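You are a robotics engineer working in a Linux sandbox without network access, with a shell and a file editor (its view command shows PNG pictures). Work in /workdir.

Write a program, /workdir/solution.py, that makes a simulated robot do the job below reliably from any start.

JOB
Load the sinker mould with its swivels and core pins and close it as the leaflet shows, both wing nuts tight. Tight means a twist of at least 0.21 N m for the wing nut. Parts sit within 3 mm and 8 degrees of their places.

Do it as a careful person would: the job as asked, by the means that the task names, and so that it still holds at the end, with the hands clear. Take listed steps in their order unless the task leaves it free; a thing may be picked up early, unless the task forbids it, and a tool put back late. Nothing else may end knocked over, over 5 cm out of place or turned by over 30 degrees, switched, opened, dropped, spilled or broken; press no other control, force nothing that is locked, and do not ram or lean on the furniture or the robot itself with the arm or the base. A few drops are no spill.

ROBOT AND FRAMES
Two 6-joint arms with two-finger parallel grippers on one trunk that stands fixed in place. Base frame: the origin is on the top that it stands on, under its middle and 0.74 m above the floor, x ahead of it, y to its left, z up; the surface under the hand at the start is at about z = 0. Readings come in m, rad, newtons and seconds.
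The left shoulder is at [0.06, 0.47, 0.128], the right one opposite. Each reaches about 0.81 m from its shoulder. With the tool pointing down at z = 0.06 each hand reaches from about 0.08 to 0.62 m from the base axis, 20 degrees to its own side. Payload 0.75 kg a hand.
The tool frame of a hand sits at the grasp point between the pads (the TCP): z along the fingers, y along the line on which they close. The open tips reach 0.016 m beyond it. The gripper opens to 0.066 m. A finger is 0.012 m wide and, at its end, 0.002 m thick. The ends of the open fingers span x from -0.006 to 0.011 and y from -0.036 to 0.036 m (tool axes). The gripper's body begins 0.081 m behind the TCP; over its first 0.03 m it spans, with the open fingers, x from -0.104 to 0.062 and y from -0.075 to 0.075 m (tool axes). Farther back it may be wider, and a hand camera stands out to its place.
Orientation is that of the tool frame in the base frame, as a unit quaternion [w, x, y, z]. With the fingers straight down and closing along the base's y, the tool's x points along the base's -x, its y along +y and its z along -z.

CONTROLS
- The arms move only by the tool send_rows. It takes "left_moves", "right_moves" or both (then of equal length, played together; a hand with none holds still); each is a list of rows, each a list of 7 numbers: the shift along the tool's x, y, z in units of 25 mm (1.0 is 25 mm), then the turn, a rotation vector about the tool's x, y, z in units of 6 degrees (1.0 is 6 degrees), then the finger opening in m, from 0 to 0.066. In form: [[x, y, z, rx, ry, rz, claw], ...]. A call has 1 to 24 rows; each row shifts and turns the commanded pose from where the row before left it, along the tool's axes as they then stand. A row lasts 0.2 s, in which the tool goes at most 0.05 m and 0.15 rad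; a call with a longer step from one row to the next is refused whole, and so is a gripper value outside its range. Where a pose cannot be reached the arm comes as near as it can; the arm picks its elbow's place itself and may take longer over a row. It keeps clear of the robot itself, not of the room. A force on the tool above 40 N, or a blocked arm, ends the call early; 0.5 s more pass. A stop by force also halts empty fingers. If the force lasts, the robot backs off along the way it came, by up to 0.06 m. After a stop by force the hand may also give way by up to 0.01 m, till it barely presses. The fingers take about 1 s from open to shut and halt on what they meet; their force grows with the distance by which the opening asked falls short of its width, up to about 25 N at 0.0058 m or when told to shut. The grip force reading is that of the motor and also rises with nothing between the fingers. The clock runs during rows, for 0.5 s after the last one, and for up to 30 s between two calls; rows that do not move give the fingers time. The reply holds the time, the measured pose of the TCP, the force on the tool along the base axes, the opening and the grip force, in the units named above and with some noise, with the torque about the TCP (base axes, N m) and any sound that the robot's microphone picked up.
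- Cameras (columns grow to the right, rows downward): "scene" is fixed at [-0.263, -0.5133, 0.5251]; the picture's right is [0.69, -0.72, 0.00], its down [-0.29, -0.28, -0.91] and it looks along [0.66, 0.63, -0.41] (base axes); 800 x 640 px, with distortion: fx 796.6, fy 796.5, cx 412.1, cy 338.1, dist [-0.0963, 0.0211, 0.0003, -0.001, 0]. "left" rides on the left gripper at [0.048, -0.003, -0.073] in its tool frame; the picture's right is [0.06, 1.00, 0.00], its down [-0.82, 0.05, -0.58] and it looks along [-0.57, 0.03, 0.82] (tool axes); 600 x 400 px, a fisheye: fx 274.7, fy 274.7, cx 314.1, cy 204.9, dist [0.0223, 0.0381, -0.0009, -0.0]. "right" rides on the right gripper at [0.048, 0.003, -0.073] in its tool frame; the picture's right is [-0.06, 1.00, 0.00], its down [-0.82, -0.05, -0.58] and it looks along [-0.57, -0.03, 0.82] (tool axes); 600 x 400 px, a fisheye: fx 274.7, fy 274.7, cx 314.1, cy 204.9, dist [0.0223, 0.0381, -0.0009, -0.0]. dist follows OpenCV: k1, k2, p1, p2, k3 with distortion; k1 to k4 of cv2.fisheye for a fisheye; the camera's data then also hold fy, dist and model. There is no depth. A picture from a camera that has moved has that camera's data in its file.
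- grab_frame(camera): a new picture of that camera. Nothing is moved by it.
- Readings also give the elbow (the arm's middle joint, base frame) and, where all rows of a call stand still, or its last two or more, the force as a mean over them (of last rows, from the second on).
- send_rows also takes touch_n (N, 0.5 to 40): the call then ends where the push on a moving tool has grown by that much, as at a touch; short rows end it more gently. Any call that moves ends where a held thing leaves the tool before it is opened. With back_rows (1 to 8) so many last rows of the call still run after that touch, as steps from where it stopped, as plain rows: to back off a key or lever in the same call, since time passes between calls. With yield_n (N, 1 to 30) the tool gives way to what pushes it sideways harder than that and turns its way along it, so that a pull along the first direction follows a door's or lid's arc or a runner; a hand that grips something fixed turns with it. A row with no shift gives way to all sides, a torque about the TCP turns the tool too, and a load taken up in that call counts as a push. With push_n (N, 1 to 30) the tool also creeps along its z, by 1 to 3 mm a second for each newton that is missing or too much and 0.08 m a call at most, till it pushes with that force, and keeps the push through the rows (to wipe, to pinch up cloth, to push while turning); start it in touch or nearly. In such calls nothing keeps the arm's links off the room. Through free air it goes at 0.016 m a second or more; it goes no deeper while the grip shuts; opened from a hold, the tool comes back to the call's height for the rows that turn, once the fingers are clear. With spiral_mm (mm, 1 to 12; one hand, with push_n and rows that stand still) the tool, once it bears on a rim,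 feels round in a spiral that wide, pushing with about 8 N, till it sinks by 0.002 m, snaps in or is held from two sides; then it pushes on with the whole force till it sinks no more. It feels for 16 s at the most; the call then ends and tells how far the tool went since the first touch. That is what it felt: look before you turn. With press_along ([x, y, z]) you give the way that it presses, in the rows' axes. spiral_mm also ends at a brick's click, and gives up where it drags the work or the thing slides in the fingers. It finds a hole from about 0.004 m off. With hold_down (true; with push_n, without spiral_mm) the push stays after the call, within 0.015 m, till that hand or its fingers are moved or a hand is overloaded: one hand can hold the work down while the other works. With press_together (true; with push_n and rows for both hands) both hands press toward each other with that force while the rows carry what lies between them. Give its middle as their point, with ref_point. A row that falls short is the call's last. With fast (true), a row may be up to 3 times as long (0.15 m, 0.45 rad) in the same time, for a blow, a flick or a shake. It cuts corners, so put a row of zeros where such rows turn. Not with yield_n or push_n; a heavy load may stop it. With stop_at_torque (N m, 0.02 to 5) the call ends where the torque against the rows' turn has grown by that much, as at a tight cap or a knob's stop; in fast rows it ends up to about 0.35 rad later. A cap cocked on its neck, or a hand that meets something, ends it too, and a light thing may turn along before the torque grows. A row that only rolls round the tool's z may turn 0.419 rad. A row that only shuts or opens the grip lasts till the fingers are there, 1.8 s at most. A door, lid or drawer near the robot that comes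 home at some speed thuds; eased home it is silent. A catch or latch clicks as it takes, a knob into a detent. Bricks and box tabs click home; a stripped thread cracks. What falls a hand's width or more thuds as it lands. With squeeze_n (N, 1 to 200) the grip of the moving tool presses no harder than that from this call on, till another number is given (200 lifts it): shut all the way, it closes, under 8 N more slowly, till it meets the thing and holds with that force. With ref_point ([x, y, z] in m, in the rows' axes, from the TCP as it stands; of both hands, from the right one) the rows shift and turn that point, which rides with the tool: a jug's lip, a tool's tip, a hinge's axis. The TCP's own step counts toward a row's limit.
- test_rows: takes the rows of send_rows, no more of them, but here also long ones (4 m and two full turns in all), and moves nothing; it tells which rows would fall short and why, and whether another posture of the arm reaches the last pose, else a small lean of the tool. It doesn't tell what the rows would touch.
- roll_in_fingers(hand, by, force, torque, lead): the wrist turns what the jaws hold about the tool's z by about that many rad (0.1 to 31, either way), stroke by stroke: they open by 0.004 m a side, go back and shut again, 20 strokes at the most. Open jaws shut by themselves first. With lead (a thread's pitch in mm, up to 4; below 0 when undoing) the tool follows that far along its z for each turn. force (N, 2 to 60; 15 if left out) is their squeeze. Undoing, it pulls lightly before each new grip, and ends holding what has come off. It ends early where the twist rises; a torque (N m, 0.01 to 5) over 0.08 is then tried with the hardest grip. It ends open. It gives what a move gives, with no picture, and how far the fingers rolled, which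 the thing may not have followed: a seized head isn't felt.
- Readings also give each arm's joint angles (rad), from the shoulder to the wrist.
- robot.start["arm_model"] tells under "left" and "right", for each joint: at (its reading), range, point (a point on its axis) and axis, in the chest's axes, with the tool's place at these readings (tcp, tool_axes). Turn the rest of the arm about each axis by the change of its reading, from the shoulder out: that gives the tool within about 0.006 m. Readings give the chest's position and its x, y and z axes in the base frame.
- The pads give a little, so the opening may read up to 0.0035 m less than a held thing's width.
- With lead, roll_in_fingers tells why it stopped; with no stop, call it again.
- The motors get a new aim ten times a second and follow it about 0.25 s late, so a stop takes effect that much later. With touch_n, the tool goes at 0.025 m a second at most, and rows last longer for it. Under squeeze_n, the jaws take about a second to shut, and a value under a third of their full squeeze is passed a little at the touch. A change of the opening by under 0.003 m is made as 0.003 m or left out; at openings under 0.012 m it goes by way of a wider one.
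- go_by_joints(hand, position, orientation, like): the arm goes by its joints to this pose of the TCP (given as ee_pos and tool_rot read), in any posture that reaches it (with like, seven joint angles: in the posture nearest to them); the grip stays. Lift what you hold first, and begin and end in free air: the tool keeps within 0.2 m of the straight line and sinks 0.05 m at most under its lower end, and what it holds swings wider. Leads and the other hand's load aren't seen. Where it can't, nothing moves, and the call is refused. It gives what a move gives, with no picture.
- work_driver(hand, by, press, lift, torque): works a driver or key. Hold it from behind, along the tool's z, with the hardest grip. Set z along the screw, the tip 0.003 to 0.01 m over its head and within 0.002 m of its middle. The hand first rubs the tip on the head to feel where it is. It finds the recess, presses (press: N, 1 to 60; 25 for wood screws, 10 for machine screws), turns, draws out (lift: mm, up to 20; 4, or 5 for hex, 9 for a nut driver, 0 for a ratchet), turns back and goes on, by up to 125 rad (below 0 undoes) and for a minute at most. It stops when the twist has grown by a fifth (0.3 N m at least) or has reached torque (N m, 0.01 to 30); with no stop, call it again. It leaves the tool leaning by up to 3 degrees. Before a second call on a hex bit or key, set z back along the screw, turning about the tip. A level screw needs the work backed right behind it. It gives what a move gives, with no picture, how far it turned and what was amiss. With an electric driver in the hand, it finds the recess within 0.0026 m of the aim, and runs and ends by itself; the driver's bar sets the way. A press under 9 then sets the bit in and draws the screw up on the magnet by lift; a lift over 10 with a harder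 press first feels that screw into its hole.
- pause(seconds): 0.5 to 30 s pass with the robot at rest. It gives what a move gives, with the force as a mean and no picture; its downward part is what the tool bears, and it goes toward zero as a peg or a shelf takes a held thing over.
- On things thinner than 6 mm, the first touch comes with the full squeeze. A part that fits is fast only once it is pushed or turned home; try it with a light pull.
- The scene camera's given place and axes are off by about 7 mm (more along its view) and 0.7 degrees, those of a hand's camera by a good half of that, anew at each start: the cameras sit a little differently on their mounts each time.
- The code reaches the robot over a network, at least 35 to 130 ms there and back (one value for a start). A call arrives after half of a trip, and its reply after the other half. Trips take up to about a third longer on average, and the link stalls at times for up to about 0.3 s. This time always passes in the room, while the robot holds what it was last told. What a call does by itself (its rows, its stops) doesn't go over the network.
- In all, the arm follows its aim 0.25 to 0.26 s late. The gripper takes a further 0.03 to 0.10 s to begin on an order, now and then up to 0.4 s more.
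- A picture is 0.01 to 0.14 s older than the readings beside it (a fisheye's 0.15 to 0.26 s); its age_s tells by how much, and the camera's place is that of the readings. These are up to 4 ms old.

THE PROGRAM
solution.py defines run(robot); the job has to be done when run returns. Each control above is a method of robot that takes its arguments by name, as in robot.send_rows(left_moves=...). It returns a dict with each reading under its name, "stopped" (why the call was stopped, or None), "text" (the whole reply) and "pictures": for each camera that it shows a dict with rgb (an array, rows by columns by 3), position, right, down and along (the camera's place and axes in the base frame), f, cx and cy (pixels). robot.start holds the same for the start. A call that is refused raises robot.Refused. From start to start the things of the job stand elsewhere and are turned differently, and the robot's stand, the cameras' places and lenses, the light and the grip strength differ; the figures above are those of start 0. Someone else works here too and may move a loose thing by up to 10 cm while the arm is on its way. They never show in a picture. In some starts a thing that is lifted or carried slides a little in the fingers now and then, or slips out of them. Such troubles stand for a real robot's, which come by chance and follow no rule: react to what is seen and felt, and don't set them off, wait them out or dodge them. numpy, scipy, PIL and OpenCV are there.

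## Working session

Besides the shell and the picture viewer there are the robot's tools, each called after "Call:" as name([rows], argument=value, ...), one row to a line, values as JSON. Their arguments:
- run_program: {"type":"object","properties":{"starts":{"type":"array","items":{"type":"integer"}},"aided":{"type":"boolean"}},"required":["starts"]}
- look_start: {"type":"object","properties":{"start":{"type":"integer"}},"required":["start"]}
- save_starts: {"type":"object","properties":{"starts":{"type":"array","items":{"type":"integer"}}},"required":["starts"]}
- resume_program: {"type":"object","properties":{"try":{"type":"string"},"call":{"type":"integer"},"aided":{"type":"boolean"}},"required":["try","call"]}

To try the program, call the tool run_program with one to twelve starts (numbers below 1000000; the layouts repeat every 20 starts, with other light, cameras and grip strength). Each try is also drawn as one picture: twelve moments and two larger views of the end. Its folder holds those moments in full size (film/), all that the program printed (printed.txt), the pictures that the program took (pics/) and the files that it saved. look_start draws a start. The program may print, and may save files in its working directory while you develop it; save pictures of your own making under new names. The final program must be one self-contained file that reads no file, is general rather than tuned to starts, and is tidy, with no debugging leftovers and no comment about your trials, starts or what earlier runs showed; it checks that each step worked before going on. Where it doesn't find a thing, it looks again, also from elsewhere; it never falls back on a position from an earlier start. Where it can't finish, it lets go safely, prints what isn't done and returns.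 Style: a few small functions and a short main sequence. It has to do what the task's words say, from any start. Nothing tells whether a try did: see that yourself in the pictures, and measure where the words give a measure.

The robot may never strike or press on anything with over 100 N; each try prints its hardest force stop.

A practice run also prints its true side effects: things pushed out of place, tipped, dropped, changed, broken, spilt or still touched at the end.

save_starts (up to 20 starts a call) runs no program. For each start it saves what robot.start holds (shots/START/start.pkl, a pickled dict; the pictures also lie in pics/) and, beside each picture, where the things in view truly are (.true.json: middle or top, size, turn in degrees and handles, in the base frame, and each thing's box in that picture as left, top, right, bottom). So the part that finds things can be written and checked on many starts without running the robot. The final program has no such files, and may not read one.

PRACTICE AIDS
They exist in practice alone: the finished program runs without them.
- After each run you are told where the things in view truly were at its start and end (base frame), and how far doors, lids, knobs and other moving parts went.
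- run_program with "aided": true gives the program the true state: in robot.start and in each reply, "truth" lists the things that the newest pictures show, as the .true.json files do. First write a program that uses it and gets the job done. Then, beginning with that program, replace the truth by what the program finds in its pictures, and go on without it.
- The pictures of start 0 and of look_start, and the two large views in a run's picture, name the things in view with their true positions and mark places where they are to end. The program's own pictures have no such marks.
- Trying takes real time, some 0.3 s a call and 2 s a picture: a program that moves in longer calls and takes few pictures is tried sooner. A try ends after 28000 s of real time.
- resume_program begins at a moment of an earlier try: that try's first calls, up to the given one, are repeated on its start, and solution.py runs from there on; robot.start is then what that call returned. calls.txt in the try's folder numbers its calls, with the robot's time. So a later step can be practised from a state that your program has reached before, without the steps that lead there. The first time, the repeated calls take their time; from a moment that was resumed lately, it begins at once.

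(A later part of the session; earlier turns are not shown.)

```bash
cd /workdir && cat src/00*.py 2>/dev/null; cat src/10_geom.py src/20_shapes.py
```

```text
from dataclasses import dataclass

import cv2
import numpy as np
from scipy.spatial import ConvexHull
from scipy.spatial.transform import Rotation

# ------------------------------------------------------------------ geometry
# Lengths are in mm and poses are 4 x 4 matrices throughout.

X, Y, Z = np.eye(3)


def unit(v):
    v = np.asarray(v, float)
    return v / (np.linalg.norm(v, axis=-1, keepdims=True) + 1e-12)


def pose(position=(0, 0, 0), axes=np.eye(3)):
    T = np.eye(4)
    T[:3, :3], T[:3, 3] = axes, position
    return T


def shift(x=0.0, y=0.0, z=0.0):
    return pose((x, y, z))


def turn(axis, degrees):
    return pose(axes=cv2.Rodrigues(unit(axis) * np.radians(degrees))[0])


def twist(v):
    """The pose that shifts by v[:3] and turns by the rotation vector v[3:]."""
    return pose(v[:3], cv2.Rodrigues(np.array(v[3:], float))[0])


def twists(vs):
    T = np.tile(np.eye(4), (len(vs), 1, 1))
    T[:, :3, :3], T[:, :3, 3] = Rotation.from_rotvec(vs[:, 3:]).as_matrix(), vs[:, :3]
    return T


def untwist(T):
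    return np.r_[T[:3, 3], Rotation.from_matrix(T[:3, :3]).as_rotvec()]


def inv(T):
    return pose(-T[:3, :3].T @ T[:3, 3], T[:3, :3].T)


def apply(T, points):
    return np.asarray(points, float) @ T[:3, :3].T + T[:3, 3]


def angle(a, b):
    return np.degrees(np.arccos(np.clip(unit(a) @ unit(b), -1, 1)))


def difference(A, B):
    """How far two poses are apart, in mm and in degrees."""
    v = untwist(inv(A) @ B)
    return np.linalg.norm(v[:3]), np.degrees(np.linalg.norm(v[3:]))


def across(axis):
    """Two unit vectors that make a right-handed frame with axis."""
    u = unit(np.cross(axis, X if abs(axis[0]) < 0.9 else Y))
    return u, np.cross(axis, u)


class Shape:
    """A rigid thing: convex solids that hide what is behind them, and the edges it shows."""

    SPACING = 1.5

    def __init__(self):
        self.hulls, self.skins, self.cones = [], [], []
        self.points, self.tangents = np.zeros((0, 3)), np.zeros((0, 3))

    def hull(self, corners):
        corners = np.asarray(corners, float)
        hull = ConvexHull(corners)
        planes = np.unique(hull.equations.round(6), axis=0)
        middle = (corners.min(0) + corners.max(0)) / 2
        self.hulls.append((planes, middle, np.linalg.norm(corners - middle, axis=1).max()))
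        pairs = np.unique(np.sort(hull.simplices[:, [[0, 1], [1, 2], [2, 0]]].reshape(-1, 2)), axis=0)
        self.skins.append(np.unique(np.vstack([np.linspace(a, b, 2 + int(np.linalg.norm(b - a) / 12))
                                               for a, b in corners[pairs]]), axis=0))
        return self

    def edge(self, points, tangents):
        self.points = np.vstack([self.points, points])
        self.tangents = np.vstack([self.tangents, np.broadcast_to(unit(tangents), np.shape(points))])

    def path(self, corners, closed=False):
        corners = np.asarray(corners, float)
        ends = np.roll(corners, -1, 0) if closed else corners[1:]
        for a, b in zip(corners, ends):
            length = np.linalg.norm(b - a)
            n = max(1, round(length / (self.SPACING + length / 150)))
            self.edge(a + np.outer((np.arange(n) + 0.5) / n, b - a), b - a)
        return self

    def ring(self, middle, radius, axis=Z):
        u, v = across(axis)
        a = np.linspace(0, 2 * np.pi, max(12, round(2 * np.pi * radius / self.SPACING)), False)[:, None]
        self.edge(np.asarray(middle) + radius * (np.cos(a) * u + np.sin(a) * v), np.cos(a) * v - np.sin(a) * u)
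        return self

    def box(self, xs, ys, zs, foot=True):
        low, high = ([(xs[i], ys[j], z) for i, j in ((0, 0), (1, 0), (1, 1), (0, 1))] for z in zs)
        self.path(high, closed=True)
        if foot:
            self.path(low, closed=True)
        for a, b in zip(low, high):
            self.path([a, b])
        return self.hull(low + high)

    def lathe(self, origin, axis, profile, rims=(0, -1)):
        """A convex solid of revolution; profile lists (place along the axis, radius)."""
        origin, (u, v) = np.asarray(origin, float), across(axis)
        a = np.linspace(0, 2 * np.pi, 14, False)[:, None]
        self.hull(np.vstack([origin + s * axis + r * (np.cos(a) * u + np.sin(a) * v) for s, r in profile]))
        for i in rims:
            self.ring(origin + profile[i][0] * axis, profile[i][1], axis)
        for (s0, r0), (s1, r1) in zip(profile, profile[1:]):
            n = max(1, round((s1 - s0) / self.SPACING))
            for k in (np.arange(n) + 0.5) / n:
                self.cones.append(np.r_[origin + (s0 + k * (s1 - s0)) * axis, axis,
                                        r0 + k * (r1 - r0), (r1 - r0) / (s1 - s0)])
        return self

    def edges(self, eye):
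        """Points and tangents of the sharp edges and of the round outlines seen from eye."""
        if not self.cones:
            return self.points, self.tangents
        cones = np.array(self.cones)
        middle, axis, radius, slope = cones[:, :3], cones[:, 3:6], cones[:, 6:7], cones[:, 7:]
        height = ((eye - middle) * axis).sum(1, keepdims=True)
        out = eye - middle - height * axis
        cos = (radius + slope * height) / (np.linalg.norm(out, axis=1, keepdims=True) + 1e-9)
        ok = np.abs(cos[:, 0]) < 0.98
        side = np.sqrt(np.clip(1 - cos ** 2, 0, 1)) * np.cross(axis, unit(out))
        normals = [cos * unit(out) + sign * side for sign in (1, -1)]
        return (np.vstack([self.points] + [(middle + radius * n)[ok] for n in normals]),
                np.vstack([self.tangents] + [unit(axis + slope * n)[ok] for n in normals]))

    def hides(self, eye, points, margin=-0.15):
        """Which points are hidden from eye by this shape, grown by margin."""
        rays = points - eye
        length = np.linalg.norm(rays, axis=1)
        hidden = np.zeros(len(points), bool)
        for planes, middle, radius in self.hulls:
            along = rays @ (middle - eye) / length
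            reach = radius + max(margin, 0)
            near = np.flatnonzero(((middle - eye) @ (middle - eye) - along ** 2 < reach ** 2) & ~hidden)
            rate = rays[near] @ planes[:, :3].T
            t = (margin - planes[:, 3] - planes[:, :3] @ eye) / np.where(rate == 0, 1e-9, rate)
            enter = np.where(rate < 0, t, 0).max(1)
            hidden[near] = np.maximum(enter, 0) < np.minimum(np.where(rate >= 0, t, 1).min(1), 1)
        return hidden


# -------------------------------------------------------------------- shapes
# The board's frame has its origin on the table under the board's middle, x away from the robot.
# The lower half's frame is the board's when it sits in its stops; the other parts have their own.

BOARD_TOP, PARTING, STUD_TOP = 18.0, 38.0, 80.0
STUD_X, DOWEL_X, END_Y = 42.0, 67.0, 98.0
CAVITIES = (70.0, 42.0, 14.0)
RESTS = (165.0, 210.0, 255.0)
SIDES = (1, -1)


def make_board():
    s = Shape().box((-150, 150), (-380, 380), (0, 18))
    for xs in ((-25.3, -13.9), (79.7, 91.5)):
        s.box(xs, (-24.8, 24.8), (18, 26))
        for side in SIDES:
            s.ring((np.mean(xs), 16 * side, 26), 2.9)
    for side in SIDES:
        s.box((8.2, 58), (112.9 * side, 124.3 * side), (18, 26))
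        s.ring((17, 118.6 * side, 26), 2.9).ring((49, 118.6 * side, 26), 2.9)
        s.box((81, 109), (-259.6 + 70 * side, -250.4 + 70 * side), (18, 26))
        s.ring((85, 310 + 20 * side, 30), 5.3)
        for y in RESTS:
            s.box((-85 + 10.7 * side, -85 + 22.5 * side), (y - 8.8, y + 8.8), (18, 28.8))
            s.box((-84, -36), (2.3 * side - y, 4.5 * side - y), (28, 32.2), foot=False)
    for y in RESTS:
        s.box((-84, -36), (-y - 8.3, -y + 8.3), (18, 28))
    return s.box((72, 98), (272.5, 347.5), (18, 30))


def make_leaflet(half_width=210):
    """Origin: in the middle of its foot."""
    face = [(0, -half_width, 1), (0, half_width, 1), (154, half_width, 266), (154, -half_width, 266)]
    return Shape().path(face, closed=True).hull(face + [(190, y, 0) for y in (-half_width, half_width)])


def make_lower():
    s = Shape().box((20.9, 78.7), (-112, 112), (18, PARTING), foot=False).box((-13, 20.9), (-112, 112), (18, 24))
    pocket = ((20.9, 6.3), (33.5, 6.3), (33.5, 2.5), (58, 8.1), (67.1, 6.9), (71.4, 2.9), (71.4, 0))
    groove = ((20.9, 2.2), (34.9, 2.2), (39, 5.9), (48, 8.4), (57.6, 5.9), (61.7, 2.2), (75, 2.2))
    for side in SIDES:
        s.lathe((STUD_X, END_Y * side, 0), Z, [(PARTING, 2.9), (STUD_TOP - 0.4, 2.9)])
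        s.ring((DOWEL_X, END_Y * side, PARTING), 4.45)
        for y in CAVITIES:
            s.box((-12.8, 2.6), (y + 7.3 * side, y + 8.8 * side), (24, 38.5))
            s.path([(x, y + w * side, PARTING) for x, w in pocket])
            s.path([(x, w * side - y, PARTING) for x, w in groove])
    for y in CAVITIES:
        s.box((-12.8, 2.6), (y - 7.3, y + 7.3), (24, 34.4), foot=False)
    return s


def make_upper():
    """Origin: on its underside, midway between the stud holes."""
    s = Shape().box((-20.9, 36.8), (-112, 112), (0.3, 14)).lathe((26, 0, 0), Z, [(14, 8.8), (41.3, 8.8)])
    for side in SIDES:
        s.ring((0, END_Y * side, 14), 3.45).ring((DOWEL_X - STUD_X, END_Y * side, 14), 4.2)
        for y in CAVITIES:
            s.ring((0, y * side, 14), 2.1)
    return s


def make_plate():
    """Origin: in the middle of its underside."""
    s = Shape().box((-13, 13), (-112, 112), (0.3, 8))
    for side in SIDES:
        s.ring((0, END_Y * side, 8), 3.4)
        for y in CAVITIES:
            s.ring((0, y * side, 8), 8.2)
    return s


def make_swivel():
    """Origin: in its middle, with x through both rings and z square to them."""
    s = Shape().lathe((0, 0, 0), X, [(-8.1, 2), (-4.5, 4.7), (4.5, 4.7), (8.1, 2)], rims=())
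    for side in SIDES:
        s.ring((15 * side, 0, 0), 5.3).ring((15 * side, 0, 0), 3.7)
    return s


def make_pin():
    """Origin: in the middle of the handle, with x toward the rod's end."""
    s = Shape().lathe((0, 0, 0), X, [(-10.7, 5.8), (10.7, 5.8)])
    return s.lathe((0, 0, 0), X, [(10.7, 1.8), (65, 1.8)], rims=(-1,))


def make_nut():
    """Origin: in the middle of its foot, with x along the wings."""
    s = Shape().lathe((0, 0, 0), Z, [(0, 6.7), (9, 5.3)]).ring((0, 0, 0), 3.5).ring((0, 0, 9), 3.1)
    wing = ((6.7, 1.1), (11.8, 3.4), (15.3, 13.1), (14.6, 15.4), (12.4, 16.5), (9.8, 16.5), (5.2, 8.8))
    for side in SIDES:
        faces = [[(x * side, y, z) for x, z in wing] for y in (-1.2, 1.2)]
        s.path(faces[0]).path(faces[1]).hull(faces[0] + faces[1])
    return s


def make_collar():
    return Shape().lathe((0, 0, 0), Z, [(-4.5, 7.7), (4.5, 7.7)]).ring((0, 0, -4.5), 3.6).ring((0, 0, 4.5), 3.6)


def make_finger(side):
    """One finger in the tool's frame, at an opening of zero."""
    m = np.array([1, side, 1])
    s = Shape().path(m * [(8.3, 0, 14.6), (-1.1, 0, 14.6), (-21.5, 5.72, -40.4)])
    s.path(m * [(8.3, 2, 14.6), (17, 20.9, -28.4)])
    s.hull(m * [(8.3, 0, 14.6), (-1.1, 0, 14.6), (8.3, 2, 14.6), (-1.1, 2, 14.6),
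                (-27.5, 7.4, -56.5), (-27.5, 33, -56.5), (19.2, 5.7, -40.5), (19.2, 26.2, -40.5)])
    s.hull(m * [(10.5 + 12 * np.cos(a), y, -48.5 + 12 * np.sin(a)) for a in np.arange(0, 6.2, 0.52) for y in (6.5, 33)])
    return s.hull(m * [(x, y, z) for x in (-30, 12) for y in (6.5, 42) for z in (-56, -80)])


FINGERS = {side: make_finger(side) for side in SIDES}


def fingers_at(tool, opening):
    return [(FINGERS[side], tool @ shift(y=side * opening / 2)) for side in SIDES]
```

```bash
cd /workdir && cat src/25_kinds.py src/30_vision.py src/35_terrain.py
```

```text
# --------------------------------------------------------------------- parts

PAD_X, TIP_Z = 3.4, 14.6


def pinch(point, closing, approach, depth):
    """The tool pose that has point between its pads, depth mm back from their tips."""
    return pose(point, np.c_[np.cross(closing, approach), closing, approach]) @ shift(-PAD_X, 0, depth - TIP_Z)


def pinches(point, closing, approach, depth, pitches, rolls=(0,)):
    """Grasps at point, pitched about the closing line and rolled about the line across it."""
    poses = [turn(np.cross(closing, approach), roll) @ turn(closing, pitch) for roll in rolls for pitch in pitches]
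    return [pinch(point, side * T[:3, :3] @ closing, T[:3, :3] @ approach, depth) for T in poses for side in SIDES]


def turns(axis, count):
    return [turn(axis, 360 * k / count) for k in range(count)]


def products(first, second):
    return [A @ B for A in first for B in second]


@dataclass(eq=False)
class Kind:
    name: str
    shape: Shape
    width: float        # between the pads
    grasps: list        # tool poses in the part's frame
    alike: list         # motions that leave the part looking the same
    rests: list         # its poses on a level surface through the origin
    squeeze: float = 12.0
    weight: float = 0.0


@dataclass(eq=False)
class Part:
    kind: Kind
    pose: np.ndarray = None     # None while its place is not known
    goal: np.ndarray = None
    fitted: bool = False

    @property
    def thing(self):
        return self.kind.shape, self.pose


DOWEL = Kind("dowel", Shape().lathe((0, 0, 0), Z, [(-13.2, 4), (13.2, 4)]), 8.0,
             pinches((0, 0, 8.5), Y, -Z, 4.5, range(0, 61, 5)), products(turns(Z, 24), turns(X, 2)),
             [shift(z=13.5), shift(z=4) @ turn(Y, 90)], squeeze=25)
SWIVEL = Kind("swivel", make_swivel(), 9.5, pinches((0, 0, 0), Y, -Z, 4, (0, 10, 20, 30), (-20, -10, 0, 10, 20)),
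              products(turns(Z, 2), turns(X, 2)), [shift(z=4.7)])
PIN = Kind("core pin", make_pin(), 12.0, pinches((2, 0, 0), Y, -Z, 4, (-30, -15, 0, 15, 30)), turns(X, 36),
           [shift(z=5.8)], squeeze=20)
UPPER = Kind("upper half", make_upper(), 17.6,
             [T @ G for T in [shift(x=26) @ T for T in turns(Z, 24)] for G in pinches((0, 0, 30), Y, -Z, 9, (0, 10, 20, 30))],
             [np.eye(4)], [np.eye(4)], squeeze=200, weight=4.0)
PLATE = Kind("sprue plate", make_plate(), 26.0,
             [G for y in (14, 20, 28) for G in pinches((0, y, 4.5), X, -Z, 3.5, range(-40, 41, 10))],
             turns(Z, 2), [np.eye(4)], squeeze=200, weight=1.5)
COLLAR = Kind("collar", make_collar(), 15.6, pinches((0, 0, 0.8), Y, -Z, 3.5, range(0, 51, 10)),
              products(turns(Z, 24), turns(X, 2)), [shift(z=4.5), shift(z=7.7) @ turn(Y, 90)])
NUT = Kind("wing nut", make_nut(), 30.6, pinches((0, 0, 13.3), X, -Z, 3, range(0, 181, 6)), turns(Z, 2),
           [np.eye(4), shift(z=9.0) @ turn(X, 118), shift(z=6.7) @ turn(X, 98)])


def make_parts():
    """The parts in the leaflet's order, at their places on the board, each with its goal."""
    studs = [(STUD_X, END_Y * side) for side in SIDES]
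    return ([Part(DOWEL, shift(85, 310 + 20 * side, 34.5), shift(DOWEL_X, END_Y * side, 37.5)) for side in (-1, 1)]
            + [Part(SWIVEL, shift(-85, y, 30.3), shift(11.7, goal, 36)) for y, goal in zip(RESTS, CAVITIES[::-1])]
            + [Part(PIN, shift(-98.2, -y, 31.3), shift(8.8, -goal, 38)) for y, goal in zip(RESTS, CAVITIES[::-1])]
            + [Part(UPPER, shift(2, 255, 26), shift(STUD_X, 0, PARTING)),
               Part(PLATE, shift(95, -255, 26), shift(STUD_X, 0, 52))]
            + [Part(COLLAR, None, shift(*stud, 64.5)) for stud in studs]
            + [Part(NUT, None, shift(*stud, 69)) for stud in studs])


# -------------------------------------------------------------------- vision

CHANNELS = np.array([[0.33, 0.9, -0.6], [0.34, 0, 1.2], [0.33, -0.9, -0.6]], np.float32)


class Picture:
    """One camera picture with its lens, prepared for finding edges."""

    def __init__(self, shot):
        self.rgb = np.asarray(shot["rgb"], np.uint8)
        self.size = np.array(self.rgb.shape[1::-1])
        self.focal = np.array([shot["f"], shot.get("fy", shot["f"])])
        self.centre = np.array([shot["cx"], shot["cy"]]) - 0.5
        self.dist = np.asarray(shot.get("dist", np.zeros(5)), float)
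        self.fisheye = shot.get("model") == "fisheye"
        axes = Rotation.from_matrix(np.c_[shot["right"], shot["down"], shot["along"]]).as_matrix()
        self.told = pose(1000 * np.asarray(shot["position"]), axes)
        self.camera = self.told
        self.screens = []
        column, row = np.meshgrid(*map(np.arange, self.size))
        off_axis = np.hypot((column - self.centre[0]) / self.focal[0], (row - self.centre[1]) / self.focal[1])
        self.frame = np.pad((off_axis < 1.08)[6:-6, 6:-6], 6).astype(np.uint8)
        self.clear = self.frame
        self.light = cv2.GaussianBlur(self.rgb.mean(2, dtype=np.float32), (0, 0), 3) + 12
        self.gradients = {}

    def to_pixels(self, points):
        """Pixels of points that are given in the camera's own frame."""
        if self.fisheye:
            r = np.hypot(points[..., 0], points[..., 1]) + 1e-9
            a = np.arctan2(r, points[..., 2])
            scale = a * np.polyval(np.r_[self.dist[3::-1], 1], a * a) / r
        else:
            depth = np.maximum(points[..., 2], 1e-3)
            r2 = np.minimum((points[..., 0] ** 2 + points[..., 1] ** 2) / depth ** 2, 2)
            scale = (1 + r2 * (self.dist[0] + r2 * self.dist[1])) / depth
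        return points[..., :2] * scale[..., None] * self.focal + self.centre

    def project(self, points):
        return self.to_pixels(apply(inv(self.camera), points))

    def rays(self, pixels):
        """Directions, in the frame that the camera is placed in, of the rays through pixels."""
        lens = np.array([[self.focal[0], 0, self.centre[0]], [0, self.focal[1], self.centre[1]], [0, 0, 1]])
        flat = np.asarray(pixels, float).reshape(-1, 1, 2)
        flat = (cv2.fisheye.undistortPoints(flat, lens, self.dist[:4]) if self.fisheye
                else cv2.undistortPoints(flat, lens, self.dist))[:, 0]
        return unit(np.c_[flat, np.ones(len(flat))]) @ self.camera[:3, :3].T

    def on_level(self, pixels, z):
        rays, eye = self.rays(pixels), self.camera[:3, 3]
        return eye + rays * (z - eye[2]) / rays[:, 2:]

    def cover(self, things, grown=3):
        """The pixels that the (shape, pose) pairs in things take up."""
        mask = np.zeros_like(self.frame)
        for shape, T in things:
            for skin in shape.skins:
                local = apply(inv(self.camera) @ T, skin)
                local = local[local[:, 2] > 0.15 * np.hypot(local[:, 0], local[:, 1])]
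                if len(local) > 2:
                    cv2.fillConvexPoly(mask, cv2.convexHull(self.to_pixels(local).round().astype(np.int32)), 1)
        return cv2.dilate(mask, np.ones((2 * grown + 1,) * 2, np.uint8))

    def screen(self, things):
        """Notes what rides with the camera and blocks its view."""
        self.screens = [(shape, inv(self.camera) @ T) for shape, T in things]
        self.clear = self.frame & ~self.cover(things)

    def gradient(self, blur):
        """Gradients along columns and rows of the brightness and of two colour channels."""
        if blur not in self.gradients:
            mixed = cv2.GaussianBlur(self.rgb.astype(np.float32) @ CHANNELS, (0, 0), blur)
            mixed[..., 1:] = cv2.GaussianBlur(mixed[..., 1:], (0, 0), 0.6)
            self.gradients[blur] = [cv2.Sobel(mixed, -1, *d, scale=np.hypot(blur, 1) / 8) for d in ((1, 0), (0, 1))]
        return self.gradients[blur]

    def contrast(self, pixels, normals, blur, lit_at=None):
        """How clearly an edge with these normals runs through these pixels, from 0 to 1."""
        gx, gy = (sample(g, pixels) for g in self.gradient(blur))
        nx, ny = normals[..., :1], normals[..., 1:]
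        over = np.linalg.norm(gx * nx + gy * ny, axis=-1)
        along = np.linalg.norm(gy * nx - gx * ny, axis=-1)
        light = sample(self.light, pixels if lit_at is None else lit_at)
        strength = np.maximum((over - 0.7 * along) / light - 0.008, 0)
        return strength / (strength + 0.05)


def sample(image, pixels):
    if pixels.size == 0:
        return np.zeros(pixels.shape[:-1] + image.shape[2:], image.dtype)
    spots = pixels.reshape(-1, pixels.shape[-2], 2).astype(np.float32)
    values = cv2.remap(image, spots, None, cv2.INTER_LINEAR, borderMode=cv2.BORDER_REPLICATE)
    return values.reshape(pixels.shape[:-1] + image.shape[2:])


def visible_edges(picture, things, others=(), mask=None):
    """Edge points and tangents of the (shape, pose) pairs in things that show within mask, past the others."""
    eye, points, tangents = picture.camera[:3, 3], [], []
    for shape, T in things:
        p, t = shape.edges(apply(inv(T), eye))
        points.append(apply(T, p))
        tangents.append(t @ T[:3, :3].T)
    points, tangents = np.vstack(points), np.vstack(tangents)
    pixels = picture.project(points)
    side_on = np.abs((unit(points - eye) * tangents).sum(1)) < 0.97
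    keep = np.flatnonzero((sample(picture.clear if mask is None else mask, pixels) > 0) & side_on)
    for group, grown in ((others, 0.3), (things, -0.15)):
        for shape, T in group:
            keep = keep[~shape.hides(apply(inv(T), eye), apply(inv(T), points[keep]), grown)]
    heading = picture.project(points[keep] + 0.1 * tangents[keep]) - pixels[keep]
    cells = np.c_[pixels[keep] // 3, np.arctan2(heading[:, 1], heading[:, 0]) % np.pi // 0.8]
    keep = keep[np.unique(cells, axis=0, return_index=True)[1]]
    return points[keep], tangents[keep]


def image_edges(picture, points, tangents):
    """Pixels and unit normals of edge points that are given in the camera's frame."""
    pixels = picture.to_pixels(points)
    heading = unit(picture.to_pixels(points + 0.1 * tangents) - pixels)
    return pixels, heading[..., ::-1] * (-1, 1)


def edge_score(picture, points, tangents, motions, blur, mask):
    """Mean contrast under the edge points for each of several motions of them."""
    scores = []
    for chunk in np.array_split(inv(picture.camera) @ np.asarray(motions), len(motions) // 200 + 1):
        turned = chunk[:, :3, :3].transpose(0, 2, 1)
        pixels, normals = image_edges(picture, points @ turned + chunk[:, None, :3, 3], tangents @ turned)
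        scores.append((picture.contrast(pixels, normals, blur) * sample(mask, pixels)).mean(1))
    return np.concatenate(scores)


def edge_offsets(picture, pixels, normals, reach):
    """For each edge point the offset along its normal to the likeliest edge, and its contrast."""
    steps = np.arange(-np.ceil(reach) - 1, np.ceil(reach) + 1.1, 0.5)
    profile = picture.contrast(pixels[:, None] + steps[:, None] * normals[:, None], normals[:, None],
                               0.7 if reach < 4 else 1.2, pixels[:, None])
    before, here, after = profile[:, :-2], profile[:, 1:-1], profile[:, 2:]
    peaks = np.where((here >= before) & (here > after), here, 0)
    best = (peaks * np.exp(-(steps[1:-1] / reach) ** 2)).argmax(1)[:, None]
    wide = np.pad(profile, ((0, 0), (1, 1)), mode="edge")
    b, h, a = (np.take_along_axis(wide, best + k, 1)[:, 0] for k in (0, 2, 4))
    fine = np.clip((b - a) / np.minimum(2 * (b - 2 * h + a), -1e-6), -0.5, 0.5)
    return steps[best[:, 0] + 1] + fine, np.take_along_axis(peaks, best, 1)[:, 0]


def edge_equations(picture, points, tangents, frame, reach):
    """Normal equations for the twist, taken in frame, that lays the points on the picture's edges.

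    Also gives the share of the points that lie on an edge, in the direction where it is least.
    """
    if len(points) == 0:
        return np.zeros((6, 6)), np.zeros(6), 0.0
    to_camera = inv(picture.camera)
    local = apply(to_camera, points)
    pixels, normals = image_edges(picture, local, tangents @ to_camera[:3, :3].T)
    offsets, strength = edge_offsets(picture, pixels, normals, reach)
    weights = strength * np.clip(1 - (offsets / (1.2 * reach)) ** 2, 0, 1) ** 2 / max(1.0, reach / 1.5) ** 2
    axes = (to_camera @ frame)[:3, :3]
    slope = np.stack([((picture.to_pixels(local + 0.01 * a) - pixels) * normals).sum(1) / 0.01 for a in axes.T], 1)
    J = np.c_[slope, np.cross(apply(inv(frame), points), slope)]
    matched = normals[(strength > 0.2) & (np.abs(offsets) < 1.2)]
    shares = np.linalg.eigvals(np.linalg.solve(normals.T @ normals + np.eye(2), matched.T @ matched)).real
    return (J.T * weights) @ J, (J.T * weights) @ offsets, shares.min()


def fit_edges(views, start, sigma, reaches=(6, 4, 3, 2, 1.5, 1.5), prior=None):
    """Refines the pose of a thing on its edges.

    views lists (picture, points, tangents) with the edges in the thing's frame; sigma gives how far
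    (mm along and degrees about the thing's axes) it may be from prior. Returns the pose, the share
    of the points that lie on an edge, and the pose's information matrix.
    """
    T, prior = start, start if prior is None else prior
    stiffness = np.diag(1 / np.r_[sigma[:3], np.radians(sigma[3:])] ** 2)
    for reach in reaches:
        H, g, matched = stiffness.copy(), stiffness @ untwist(inv(T) @ prior), 0
        for picture, points, tangents in views:
            dH, dg, share = edge_equations(picture, apply(T, points), tangents @ T[:3, :3].T, T, reach)
            H, g, matched = H + dH, g + dg, matched + share * len(points)
        T = T @ twist(np.linalg.solve(H, g))
    return T, matched / max(1, sum(len(view[1]) for view in views)), H


# ------------------------------------------------------------------- terrain

class Terrain:
    """A height map of the table, one cell to the mm, and copies of it grown by several margins."""

    CORNER, CELLS = np.array([-460, -760]), (860, 1520)
    MARGINS = (0, 1, 2, 4, 7, 12, 20)

    def __init__(self, things):
        heights = np.zeros(self.CELLS, np.float32)
        for shape, T in things:
            for (planes, _, _), skin in zip(shape.hulls, shape.skins):
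                self.raise_to(heights, planes @ inv(T), apply(T, skin))
        self.heights = heights
        self.grown = np.array([cv2.dilate(heights, np.ones((2 * m + 1,) * 2, np.uint8)) + m for m in self.MARGINS])

    def raise_to(self, heights, planes, skin):
        low, high = self.cell(skin.min(0)), self.cell(skin.max(0)) + 1
        cells = np.stack(np.meshgrid(*map(np.arange, low, high), indexing="ij"), -1) + self.CORNER
        room = 0.2 - cells @ planes[:, :2].T - planes[:, 3]
        slope = np.where(np.abs(planes[:, 2]) < 1e-4, 1e-4, planes[:, 2])
        top, bottom = (room / slope)[..., slope > 0].min(-1), (room / slope)[..., slope < 0].max(-1)
        window = heights[low[0]:high[0], low[1]:high[1]]
        np.maximum(window, np.where(top > bottom, top - 0.2, 0), out=window)

    def cell(self, points):
        return np.clip(np.rint(points[..., :2] - self.CORNER).astype(int), 0, np.subtract(self.CELLS, 1))

    def height(self, points):
        return self.heights[tuple(np.moveaxis(self.cell(points), -1, 0))]

    def crowding(self, points, levels):
        """How deep the points reach into the margins of these levels, at worst, for each set of points."""
        i, j = np.moveaxis(self.cell(points), -1, 0)
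        return np.maximum(self.grown[np.minimum(levels, len(self.MARGINS) - 1), i, j] - points[..., 2], 0).max(-1)


def hand_points(opening):
    """Points on the hand's outside in the tool's frame, and the level of margin that each needs."""
    points, levels = [], []
    for back, level in ((0, 0), (2, 0), (5, 0), (9, 1), (14, 1), (20, 2), (28, 2), (37, 2), (48, 3), (60, 3), (75, 3)):
        xs = np.linspace(-1.1 - 0.37 * min(back, 75), min(8.3 + 0.21 * back, 22), 4 + back // 8)
        for y in np.linspace(0.1 * back, 2 + 0.46 * back, 2 + back // 14):
            points += [(x, side * (y + opening / 2), TIP_Z - back) for x in xs for side in SIDES]
        levels += [level] * (len(points) - len(levels))
    points += [(x, y, -81) for x in np.linspace(-40, 62, 9) for y in np.linspace(-75, 75, 12)]
    points += [(x, y, -86) for x in np.linspace(-104, -50, 5) for y in np.linspace(-40, 40, 7)]
    points += [(x, y, -115) for x in (-104, -20, 62) for y in (-45, 0, 45)]
    points += [(45 * np.cos(a), 45 * np.sin(a), z) for a in np.arange(8) * np.pi / 4 for z in (-150, -200, -230)]
    return np.array(points), np.array(levels + [3] * (len(points) - len(levels)))
```

```bash
cd /workdir && cat src/40_kinematics.py src/45_gauge.py src/50_arm.py src/60_cell.py
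```

```text
# ---------------------------------------------------------------- kinematics
# Joints: waist, shoulder, elbow, forearm roll, wrist pitch, wrist roll. Poses are taken from the shoulder.

UPPER_ARM, FOREARM, HAND = np.array([59.55, 0, 300]), 300.0, 199.75
TOOL_AXES = np.array([[0.0, 0, 1], [0, 1, 0], [-1, 0, 0]])
LIMITS = np.array([(-3.0, 3.0), (-0.45, 1.19), (-1.18, 1.45), (-2.3, 2.3), (0.25, 2.15), (-3.0, 3.0)])


def rotations(axis, angles):
    return Rotation.from_rotvec(np.reshape(angles, (-1, 1)) * axis).as_matrix().reshape(np.shape(angles) + (3, 3))


def linkage(joints):
    """The elbow, the wrist and the tool's pose for one or many sets of joint angles."""
    q = np.moveaxis(np.asarray(joints, float), -1, 0)
    R = rotations(Z, q[0]) @ rotations(Y, q[1])
    elbow = R @ UPPER_ARM
    R = R @ rotations(Y, q[2])
    wrist = elbow + FOREARM * R[..., 0]
    R = R @ rotations(X, q[3]) @ rotations(Y, q[4]) @ rotations(X, q[5]) @ TOOL_AXES
    T = np.zeros(R.shape[:-2] + (4, 4))
    T[..., :3, :3], T[..., :3, 3], T[..., 3, 3] = R, wrist + HAND * R[..., 2], 1
    return elbow, wrist, T


def forward(joints):
    return linkage(joints)[2]


def backward(T):
    """Joint angles for one or many tool poses; a pose out of reach gives a straight elbow."""
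    wrist = T[..., :3, 3] - HAND * T[..., :3, 2]
    d, upper = np.linalg.norm(wrist, axis=-1), np.linalg.norm(UPPER_ARM)
    waist, rise = np.arctan2(wrist[..., 1], wrist[..., 0]), np.arcsin(wrist[..., 2] / d)
    at_shoulder, at_wrist = (np.arccos(np.clip((a * a + d * d - b * b) / (2 * a * d), -1, 1))
                             for a, b in ((upper, FOREARM), (FOREARM, upper)))
    shoulder, dip = np.arctan2(UPPER_ARM[2], UPPER_ARM[0]) - rise - at_shoulder, at_wrist - rise
    W = np.swapaxes(rotations(Z, waist) @ rotations(Y, dip), -1, -2) @ T[..., :3, :3] @ TOOL_AXES.T
    return np.stack([waist, shoulder, dip - shoulder, np.arctan2(W[..., 1, 0], -W[..., 2, 0]),
                     np.arccos(np.clip(W[..., 0, 0], -1, 1)), np.arctan2(W[..., 0, 1], W[..., 0, 2])], -1)


def slack(joints):
    """How far, in rad, the joint that is nearest to its limit stays from it."""
    return np.minimum(joints - LIMITS[:, 0], LIMITS[:, 1] - joints).min(-1)


def jacobian(joints):
    """The tool's twist, in its own frame, for each joint's turn."""
    back = inv(forward(joints))
    return np.array([untwist(back @ T) for T in forward(joints + 1e-5 * np.eye(6))]).T / 1e-5


def moments(joints, load):
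    """What gravity does to each joint (N m), with a load in N at the fingers."""
    elbow, wrist, T = linkage(joints)
    tool, outward = T[:3, 3], np.array([np.cos(joints[0]), np.sin(joints[0]), 0])
    masses = ((elbow / 2, 7.0), ((elbow + wrist) / 2, 8.0), (wrist + 0.4 * (tool - wrist), 8.0), (tool, load))
    pitch = np.cross(Z, outward)
    along = unit(wrist - elbow)
    axes = (pitch, pitch, along, unit(np.cross(along, T[:3, 2])))
    torques = [sum(np.cross(at - pivot, -weight * Z) @ axis for at, weight in masses[first:])
               for pivot, axis, first in zip((0, elbow, wrist, wrist), axes, (0, 1, 2, 2))]
    return np.r_[0, torques, 0] / 1000


# --------------------------------------------------------------- calibration

MOUNTS = {"left": twist((47.8, -2.9, -73.5, -0.4901, -0.4613, 1.4605)),
          "right": twist((47.7, 2.9, -73.9, -0.4695, -0.4980, 1.5752))}


def find_mount(side, pictures, openings):
    """Where the camera sits on the hand, from the edges of the fingers at several openings."""
    views = []
    for picture, opening in zip(pictures, openings):
        picture.camera, fingers = MOUNTS[side], fingers_at(np.eye(4), opening)
        views.append((picture, np.vstack([apply(T, s.points) for s, T in fingers]),
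                      np.vstack([s.tangents for s, _ in fingers])))
    motions = np.array([shift(x, y, z) for x in np.arange(-12, 12.1, 1.5) for y in np.arange(-9, 9.1, 1.5)
                        for z in range(-14, 15, 2)])
    scores = sum(edge_score(*view, motions, 2.5, view[0].frame) for view in views)
    T, share, _ = fit_edges(views, motions[scores.argmax()], (4, 3, 4, 0.25, 0.25, 0.25), prior=np.eye(4))
    return inv(T) @ MOUNTS[side], share


class Gauge:
    """A Kalman filter for where an arm stands in the board's frame and what its joint readings lack."""

    SPREAD = np.r_[12, 12, 5, 0.006, 0.006, 0.02, 0.005, 0.02, 0.02, 0.04, 0.04, 0.04]
    DRIFT = np.r_[0.5, 0.5, 0.5, np.full(3, 5e-4), np.full(6, 1.5e-3)]

    def __init__(self, stand, mount):
        self.stand, self.mount, self.offsets = stand, mount, np.zeros(6)
        self.covariance = np.diag(self.SPREAD ** 2)
        self.last = None

    def camera(self, reading, change=np.zeros(12)):
        return self.stand @ twist(change[:6]) @ forward(reading + self.offsets + change[6:]) @ self.mount

    def slopes(self, reading, change=np.zeros(12)):
        """The camera's twist, in its own frame, for a change in each entry of the state."""
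        back = inv(self.camera(reading, change))
        return np.array([untwist(back @ self.camera(reading, change + d)) for d in 1e-5 * np.eye(12)]).T / 1e-5

    def loosen(self, amount):
        self.covariance = self.covariance + amount * np.diag(self.DRIFT ** 2)

    def guesses(self, picture, reading, things):
        """Changes of the state that are worth refining: the best of a grid over its doubt."""
        picture.camera = self.camera(reading)
        points, tangents = visible_edges(picture, things)
        if len(points) < 20:
            return []
        chosen = np.random.default_rng(0).permutation(len(points))[:300]
        points, tangents = points[chosen], tangents[chosen]
        root, slopes = np.linalg.cholesky(self.covariance), self.slopes(reading)
        local = apply(inv(picture.camera), points)
        flows = [(picture.to_pixels(apply(twist(0.01 * v), local)) - picture.to_pixels(local)).ravel() / 0.01
                 for v in (slopes @ root).T]
        directions, spreads, _ = np.linalg.svd(np.array(flows) / np.sqrt(len(points)), full_matrices=False)
        counts = np.minimum(np.floor(2.6 * spreads[:4] / 5), (50, 12, 4, 2)).astype(int)
        grid = np.stack(np.meshgrid(*[np.arange(-n, n + 1) * 5.0 for n in counts]), -1).reshape(-1, 4)
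        grid = grid[np.linalg.norm(grid / spreads[:4], axis=1) < 3.3]
        changes = (grid / spreads[:4]) @ (root @ directions[:, :4]).T
        motions = picture.camera @ twists(-changes @ slopes.T) @ inv(picture.camera)
        scores, best = edge_score(picture, points, tangents, motions, 2.5, picture.clear), []
        while len(best) < 3 and scores.max() > 0:
            best.append(scores.argmax())
            scores[np.linalg.norm(grid - grid[best[-1]], axis=1) < 9] = 0
        return list(changes[best])

    def refine(self, picture, reading, things, change, rounds):
        stiffness = np.linalg.inv(self.covariance)
        for reaches in rounds:
            picture.camera = self.camera(reading, change)
            points, tangents = visible_edges(picture, things)
            slopes = self.slopes(reading, change)
            for reach in reaches:
                picture.camera = self.camera(reading, change)
                H, g, share = edge_equations(picture, points, tangents, picture.camera, reach)
                H = stiffness + slopes.T @ H @ slopes
                change = change + np.linalg.solve(H, -slopes.T @ g - stiffness @ change)
        return share, change, H

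    def match(self, picture, reading, things):
        """The share of edges that the best fit explains, its change of state and its information."""
        fits = [self.refine(picture, reading, things, change, ((8, 6, 5, 4), (4, 3, 3, 2, 2, 1.5, 1.5)))
                for change in self.guesses(picture, reading, things)]
        return max(fits, key=lambda fit: fit[0], default=(0, np.zeros(12), None))

    def update(self, picture, reading, things, needed=0.45):
        """Places the picture's camera by the things that it shows, and learns from that."""
        self.loosen(0.05 + (0 if self.last is None else min(np.linalg.norm(reading - self.last), 1.5)))
        self.last = reading
        share, change, H = self.match(picture, reading, things)
        if share >= needed:
            self.stand, self.offsets = self.stand @ twist(change[:6]), self.offsets + change[6:]
            self.covariance = np.linalg.inv(H)
        picture.camera = self.camera(reading)
        return share


# ----------------------------------------------------------------------- arm

OPEN = 66.0
SAG = np.array([0, 2.8, 2.8, 6, 6, 0]) / 1000               # rad that a joint gives to one N m
FRICTION = np.array([4.3, 0.5, 2, 0.5, 1.3, 3]) / 1000      # rad by which an unloaded joint trails its aim
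BINDING = 0.58                                              # the share of its sag that adds to that
STILL = np.zeros(6)


class Trouble(Exception):
    """A step did not work out as planned."""


class Arm:
    """Drives one arm in the board's frame, making up for its joints' sag, friction and offsets."""

    def __init__(self, robot, side):
        self.robot, self.side = robot, side
        start = robot.start
        self.shoulder = shift(*1000 * np.add(start["chest position"], start["arm_model"][side]["point"][1]))
        self.gauge = Gauge(self.shoulder, MOUNTS[side])
        self.trim, self.aim, self.asked = np.zeros(6), None, OPEN
        self.part, self.held = None, None
        self.read(start)

    def read(self, reply):
        axes = Rotation.from_quat(np.roll(reply[self.side + "_tool_rot"], -1)).as_matrix()
        self.reading = backward(inv(self.shoulder) @ pose(1000 * np.array(reply[self.side + "_ee_pos"]), axes))
        self.opening = 1000 * reply[self.side + "_opening"]
        self.reply = reply

    @property
    def joints(self):
        return self.reading + self.gauge.offsets

    @property
    def tool(self):
        return self.gauge.stand @ forward(self.joints)

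    def joints_for(self, tool):
        return backward(inv(self.gauge.stand) @ tool)

    def aim_for(self, joints, heading=STILL):
        """The aims that bring the arm to joints, each of them moving up (1), down (-1) or not at all (0)."""
        sag = SAG * moments(joints, self.part.kind.weight if self.part else 0)
        return joints - self.gauge.offsets - sag + heading * (FRICTION + BINDING * np.abs(sag)) + self.trim

    def take_over(self):
        """Sets the motors' aim afresh, to where the arm is."""
        self.aim = self.aim_for(self.joints)
        T = self.shoulder @ forward(self.aim)
        self.read(self.robot.go_by_joints(hand=self.side, position=(T[:3, 3] / 1000).tolist(),
                                          orientation=np.roll(Rotation.from_matrix(T[:3, :3]).as_quat(), 1).tolist()))

    def send(self, aims, **options):
        """Plays joint aims, a row for each."""
        poses = forward(np.vstack([self.aim, aims]))
        steps = [untwist(inv(A) @ B) for A, B in zip(poses, poses[1:])]
        rows = [np.r_[s[:3] / 25, np.degrees(s[3:]) / 6, self.asked / 1000].round(6).tolist() for s in steps]
        for first in range(0, len(rows), 24):
            self.read(self.robot.send_rows(**{self.side + "_moves": rows[first:first + 24]}, **options))
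            if self.reply["stopped"]:
                self.take_over()
                raise Trouble(f"the {self.side} arm was stopped")
        self.aim = aims[-1]

    def follow(self, path, free=True):
        """Runs through joint angles, a row for each, and ends with every joint amid its play."""
        start, headings, heading = self.joints, [], STILL
        for step in np.diff(np.vstack([start, path]), axis=0):
            heading = np.where(np.abs(step) > 1e-3 / len(path), np.sign(step), heading)
            headings.append(heading)
        aims = [self.aim_for(q, h) for q, h in zip(path, headings)]
        self.send([self.aim_for(start, headings[0])] + aims + [aims[-1]] * 2 + [self.aim_for(path[-1])])
        if free:
            self.trim += 0.25 * np.clip(path[-1] - self.joints, -0.008, 0.008)

    def swing(self, corners, pace=1.0):
        """Runs along straight lines in joint space through corners, easing in and out."""
        line = np.vstack([np.linspace(a, b, 8, False) for a, b in zip([self.joints] + corners, corners)] + corners[-1:])
        poses = forward(line)
        steps = np.array([difference(A, B) for A, B in zip(poses, poses[1:])]) / (38, 7.5)
        rows = np.r_[0, np.cumsum(steps.max(1) + 1e-6)]
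        n = int(rows[-1] / pace) + 4
        speed = np.minimum(np.minimum(np.arange(1, n + 1), np.arange(n, 0, -1)), 4)
        along = np.cumsum(speed) / speed.sum() * rows[-1]
        self.follow(np.array([np.interp(along, rows, column) for column in line.T]).T)

    def glide(self, tool, step=8.0, free=True):
        """Goes to tool along a straight line, by about step mm a row."""
        start = self.tool
        way = untwist(inv(start) @ tool)
        n = int(np.ceil(max(np.linalg.norm(way[:3]) / step, np.linalg.norm(way[3:]) / 0.08, 1)))
        self.follow(self.joints_for(start @ twists(np.outer(np.arange(1, n + 1) / n, way))), free)

    def settle(self, tool, within, point=(PAD_X, 0, TIP_Z), tries=8):
        """Brings a point of the tool to where it is at tool, within so many mm level and in height."""
        for _ in range(tries):
            miss = apply(tool, point) - apply(self.tool, point)
            if abs(miss[2]) > within[1] or np.hypot(*miss[:2]) > 2 or difference(tool, self.tool)[1] > 0.8:
                self.glide(tool)
            elif np.hypot(*miss[:2]) > within[0]:
                self.nudge(miss, point)
            else:
                return True
        return False

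    def nudge(self, way, point):
        """Shifts a point of the tool a little, level, by the wrist alone: its joints have little friction."""
        J, axes = jacobian(self.joints)[:, 3:5], self.tool[:3, :3]
        slopes = (axes @ (J[:3] + np.cross(J[3:].T, point).T))[:2]
        step = np.linalg.solve(slopes.T @ slopes + 900 * np.eye(2), slopes.T @ way[:2])
        self.send([self.aim + np.r_[0, 0, 0, step, 0]])

    def grip(self, opening, squeeze=None):
        self.asked = float(np.clip(opening, 0, OPEN))
        self.send([self.aim], **({"squeeze_n": squeeze} if squeeze else {}))

    def picture(self):
        return Picture(self.robot.grab_frame(camera=self.side)["pictures"][self.side])


# ---------------------------------------------------------------------- cell

DOWN = turn(Y, 180)
BOARD, LOWER, LEAFLET = make_board(), make_lower(), make_leaflet()
MAST = Shape().lathe((0, 0, 0), Z, [(0, 55), (500, 55)])


class Cell:
    """The two arms and what is known of the things on the table."""

    def __init__(self, robot):
        self.arms = [Arm(robot, side) for side in ("left", "right")]
        self.parts = make_parts()
        self.lower = np.eye(4)
        self.leaflet = (make_leaflet(270), shift(172, -18))
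        self.active = None

    def things(self, without=None):
        """The (shape, pose) pairs of all that stands on the board."""
        carried = [arm.part for arm in self.arms] + [without]
        return [(BOARD, np.eye(4)), (LOWER, self.lower)] + [
            part.thing for part in self.parts if part.pose is not None and part not in carried]

    def terrain(self, without=None):
        arm = self.arms[0]
        return Terrain(self.things(without) + [self.leaflet, (MAST, arm.gauge.stand @ inv(arm.shoulder))])

    def look(self, arm):
        """A picture from the hand's camera, placed in the board's frame."""
        picture = arm.picture()
        picture.camera = arm.gauge.mount
        picture.screen(fingers_at(np.eye(4), arm.opening) + ([(arm.part.kind.shape, arm.held)] if arm.part else []))
        picture.share = arm.gauge.update(picture, arm.reading, self.things())
        picture.tool, picture.fingers = arm.tool, fingers_at(arm.tool, arm.opening)
        return picture

    def get_bearings(self, arm):
        """Finds where the camera sits on the hand and where the board lies."""
        arm.take_over()
        pictures, openings = [], []
        for opening in (14, 36, OPEN):
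            arm.grip(opening)
            arm.send([arm.aim] * 2)
            pictures.append(arm.picture())
            openings.append(arm.opening)
        mount, _ = find_mount(arm.side, pictures, openings)
        picture = pictures[-1]
        picture.camera = mount
        picture.screen(fingers_at(np.eye(4), arm.opening))
        gauges = [Gauge(shift(-360, y) @ arm.shoulder, mount) for y in (-120, -60, 0, 60, 120)]
        for gauge in gauges:
            gauge.covariance[1, 1] = 30 ** 2
        shares = [gauge.update(picture, arm.reading, self.things(), 0) for gauge in gauges]
        arm.gauge = gauges[np.argmax(shares)]
        return max(shares)

    def strain(self, arm, tools, opening, terrain):
        """How awkward each of these tool poses is; infinite where the arm cannot take it."""
        shape, tools = tools.shape[:-2], tools.reshape(-1, 4, 4)
        joints = arm.joints_for(tools)
        cost = np.full(len(tools), np.inf)
        ok = np.flatnonzero((slack(joints) > 0) & (tools[:, 2, 2] < -0.05))
        local, levels = hand_points(opening)
        points = local @ tools[ok, :3, :3].transpose(0, 2, 1) + tools[ok, None, :3, 3]
        hard, near, fair = (terrain.crowding(points, levels + k) for k in range(3))
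        tilt, q = np.arccos(-tools[ok, 2, 2]), joints[ok]
        cost[ok] = (np.where(hard > 0, np.inf, 0) + 0.6 * np.minimum(near, 2) + 0.1 * np.minimum(fair, 3) + 1.5 * tilt ** 2
                    + 6 * np.maximum(0.3 - slack(q), 0) + 0.3 * q[:, 3] ** 2 + 0.03 * q[:, 5] ** 2)
        return cost.reshape(shape)

    def park(self, arm):
        self.travel(arm, arm.gauge.stand @ shift(340, 0, 90) @ DOWN)

    def use(self, arm):
        """Gets the other arm out of this one's way."""
        if self.active is not arm:
            self.park(self.arms[arm is self.arms[0]])
            self.active = arm

    def travel(self, arm, tool):
        """Takes the hand to tool, over whatever is in the way."""
        terrain, (local, levels) = self.terrain(), hand_points(max(arm.opening, arm.asked))
        levels = np.maximum(levels + 1, 4)
        if arm.part:
            local = np.vstack([local] + [apply(arm.held, skin) for skin in arm.part.kind.shape.skins])
            levels = np.pad(levels, (0, len(local) - len(levels)), constant_values=4)
        end, ways = np.clip(arm.joints_for(tool), *LIMITS.T), []
        for level in (0, 70, 90, 110, 135, 160, 200):
            raised = [shift(z=max(level - T[2, 3], 0)) @ T for T in (arm.tool, tool)]
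            corners = [np.clip(arm.joints_for(T), *LIMITS.T) for T in raised] + [end]
            for corner, q in zip(corners, (arm.joints, end)):
                corner[5] = q[5] if abs(corner[5] - q[5]) > 2 else corner[5]
            poses = arm.gauge.stand @ forward(np.linspace(corners[0], corners[1], 60))
            points = local @ poses[:, :3, :3].transpose(0, 2, 1) + poses[:, None, :3, 3]
            ways.append((terrain.crowding(points, levels).max(), level, corners))
            if ways[-1][0] == 0:
                break
        arm.swing(min(ways, key=lambda way: way[:2])[2], 0.6 if arm.part else 0.9)

    def refit(self, shape, T, pictures, frame, sigma, others=(), reaches=(5, 3, 2, 1.5, 1.5)):
        """Refines a pose T in pictures; sigma is its doubt along and about the axes of frame."""
        moved = frame
        for some in (reaches[:2], reaches[2:]):
            views = []
            for picture in pictures:
                points, tangents = visible_edges(picture, [(shape, moved @ inv(frame) @ T)],
                                                 list(others) + picture.fingers, picture.frame)
                views.append((picture, apply(inv(moved), points), tangents @ moved[:3, :3]))
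            moved, share, _ = fit_edges(views, moved, sigma, some, prior=frame)
        return moved @ inv(frame) @ T, share

    def plan(self, part, goal):
        """The arm, the grasp and the two tool poses that take a part to goal with the least strain."""
        kind, terrain, plans = part.kind, self.terrain(part), []
        grasps = np.array(kind.alike)[:, None] @ np.array(kind.grasps)
        for arm in self.arms:
            take = self.strain(arm, part.pose @ grasps, kind.width + 7, terrain)
            put = self.strain(arm, goal @ grasps, kind.width + 4, terrain)
            g = (take.min(0) + put.min(0)).argmin()
            plans.append((take[:, g].min() + put[:, g].min(), arm, kind.grasps[g],
                          part.pose @ kind.alike[take[:, g].argmin()], goal @ kind.alike[put[:, g].argmin()]))
        return min(plans, key=lambda plan: plan[0])
```

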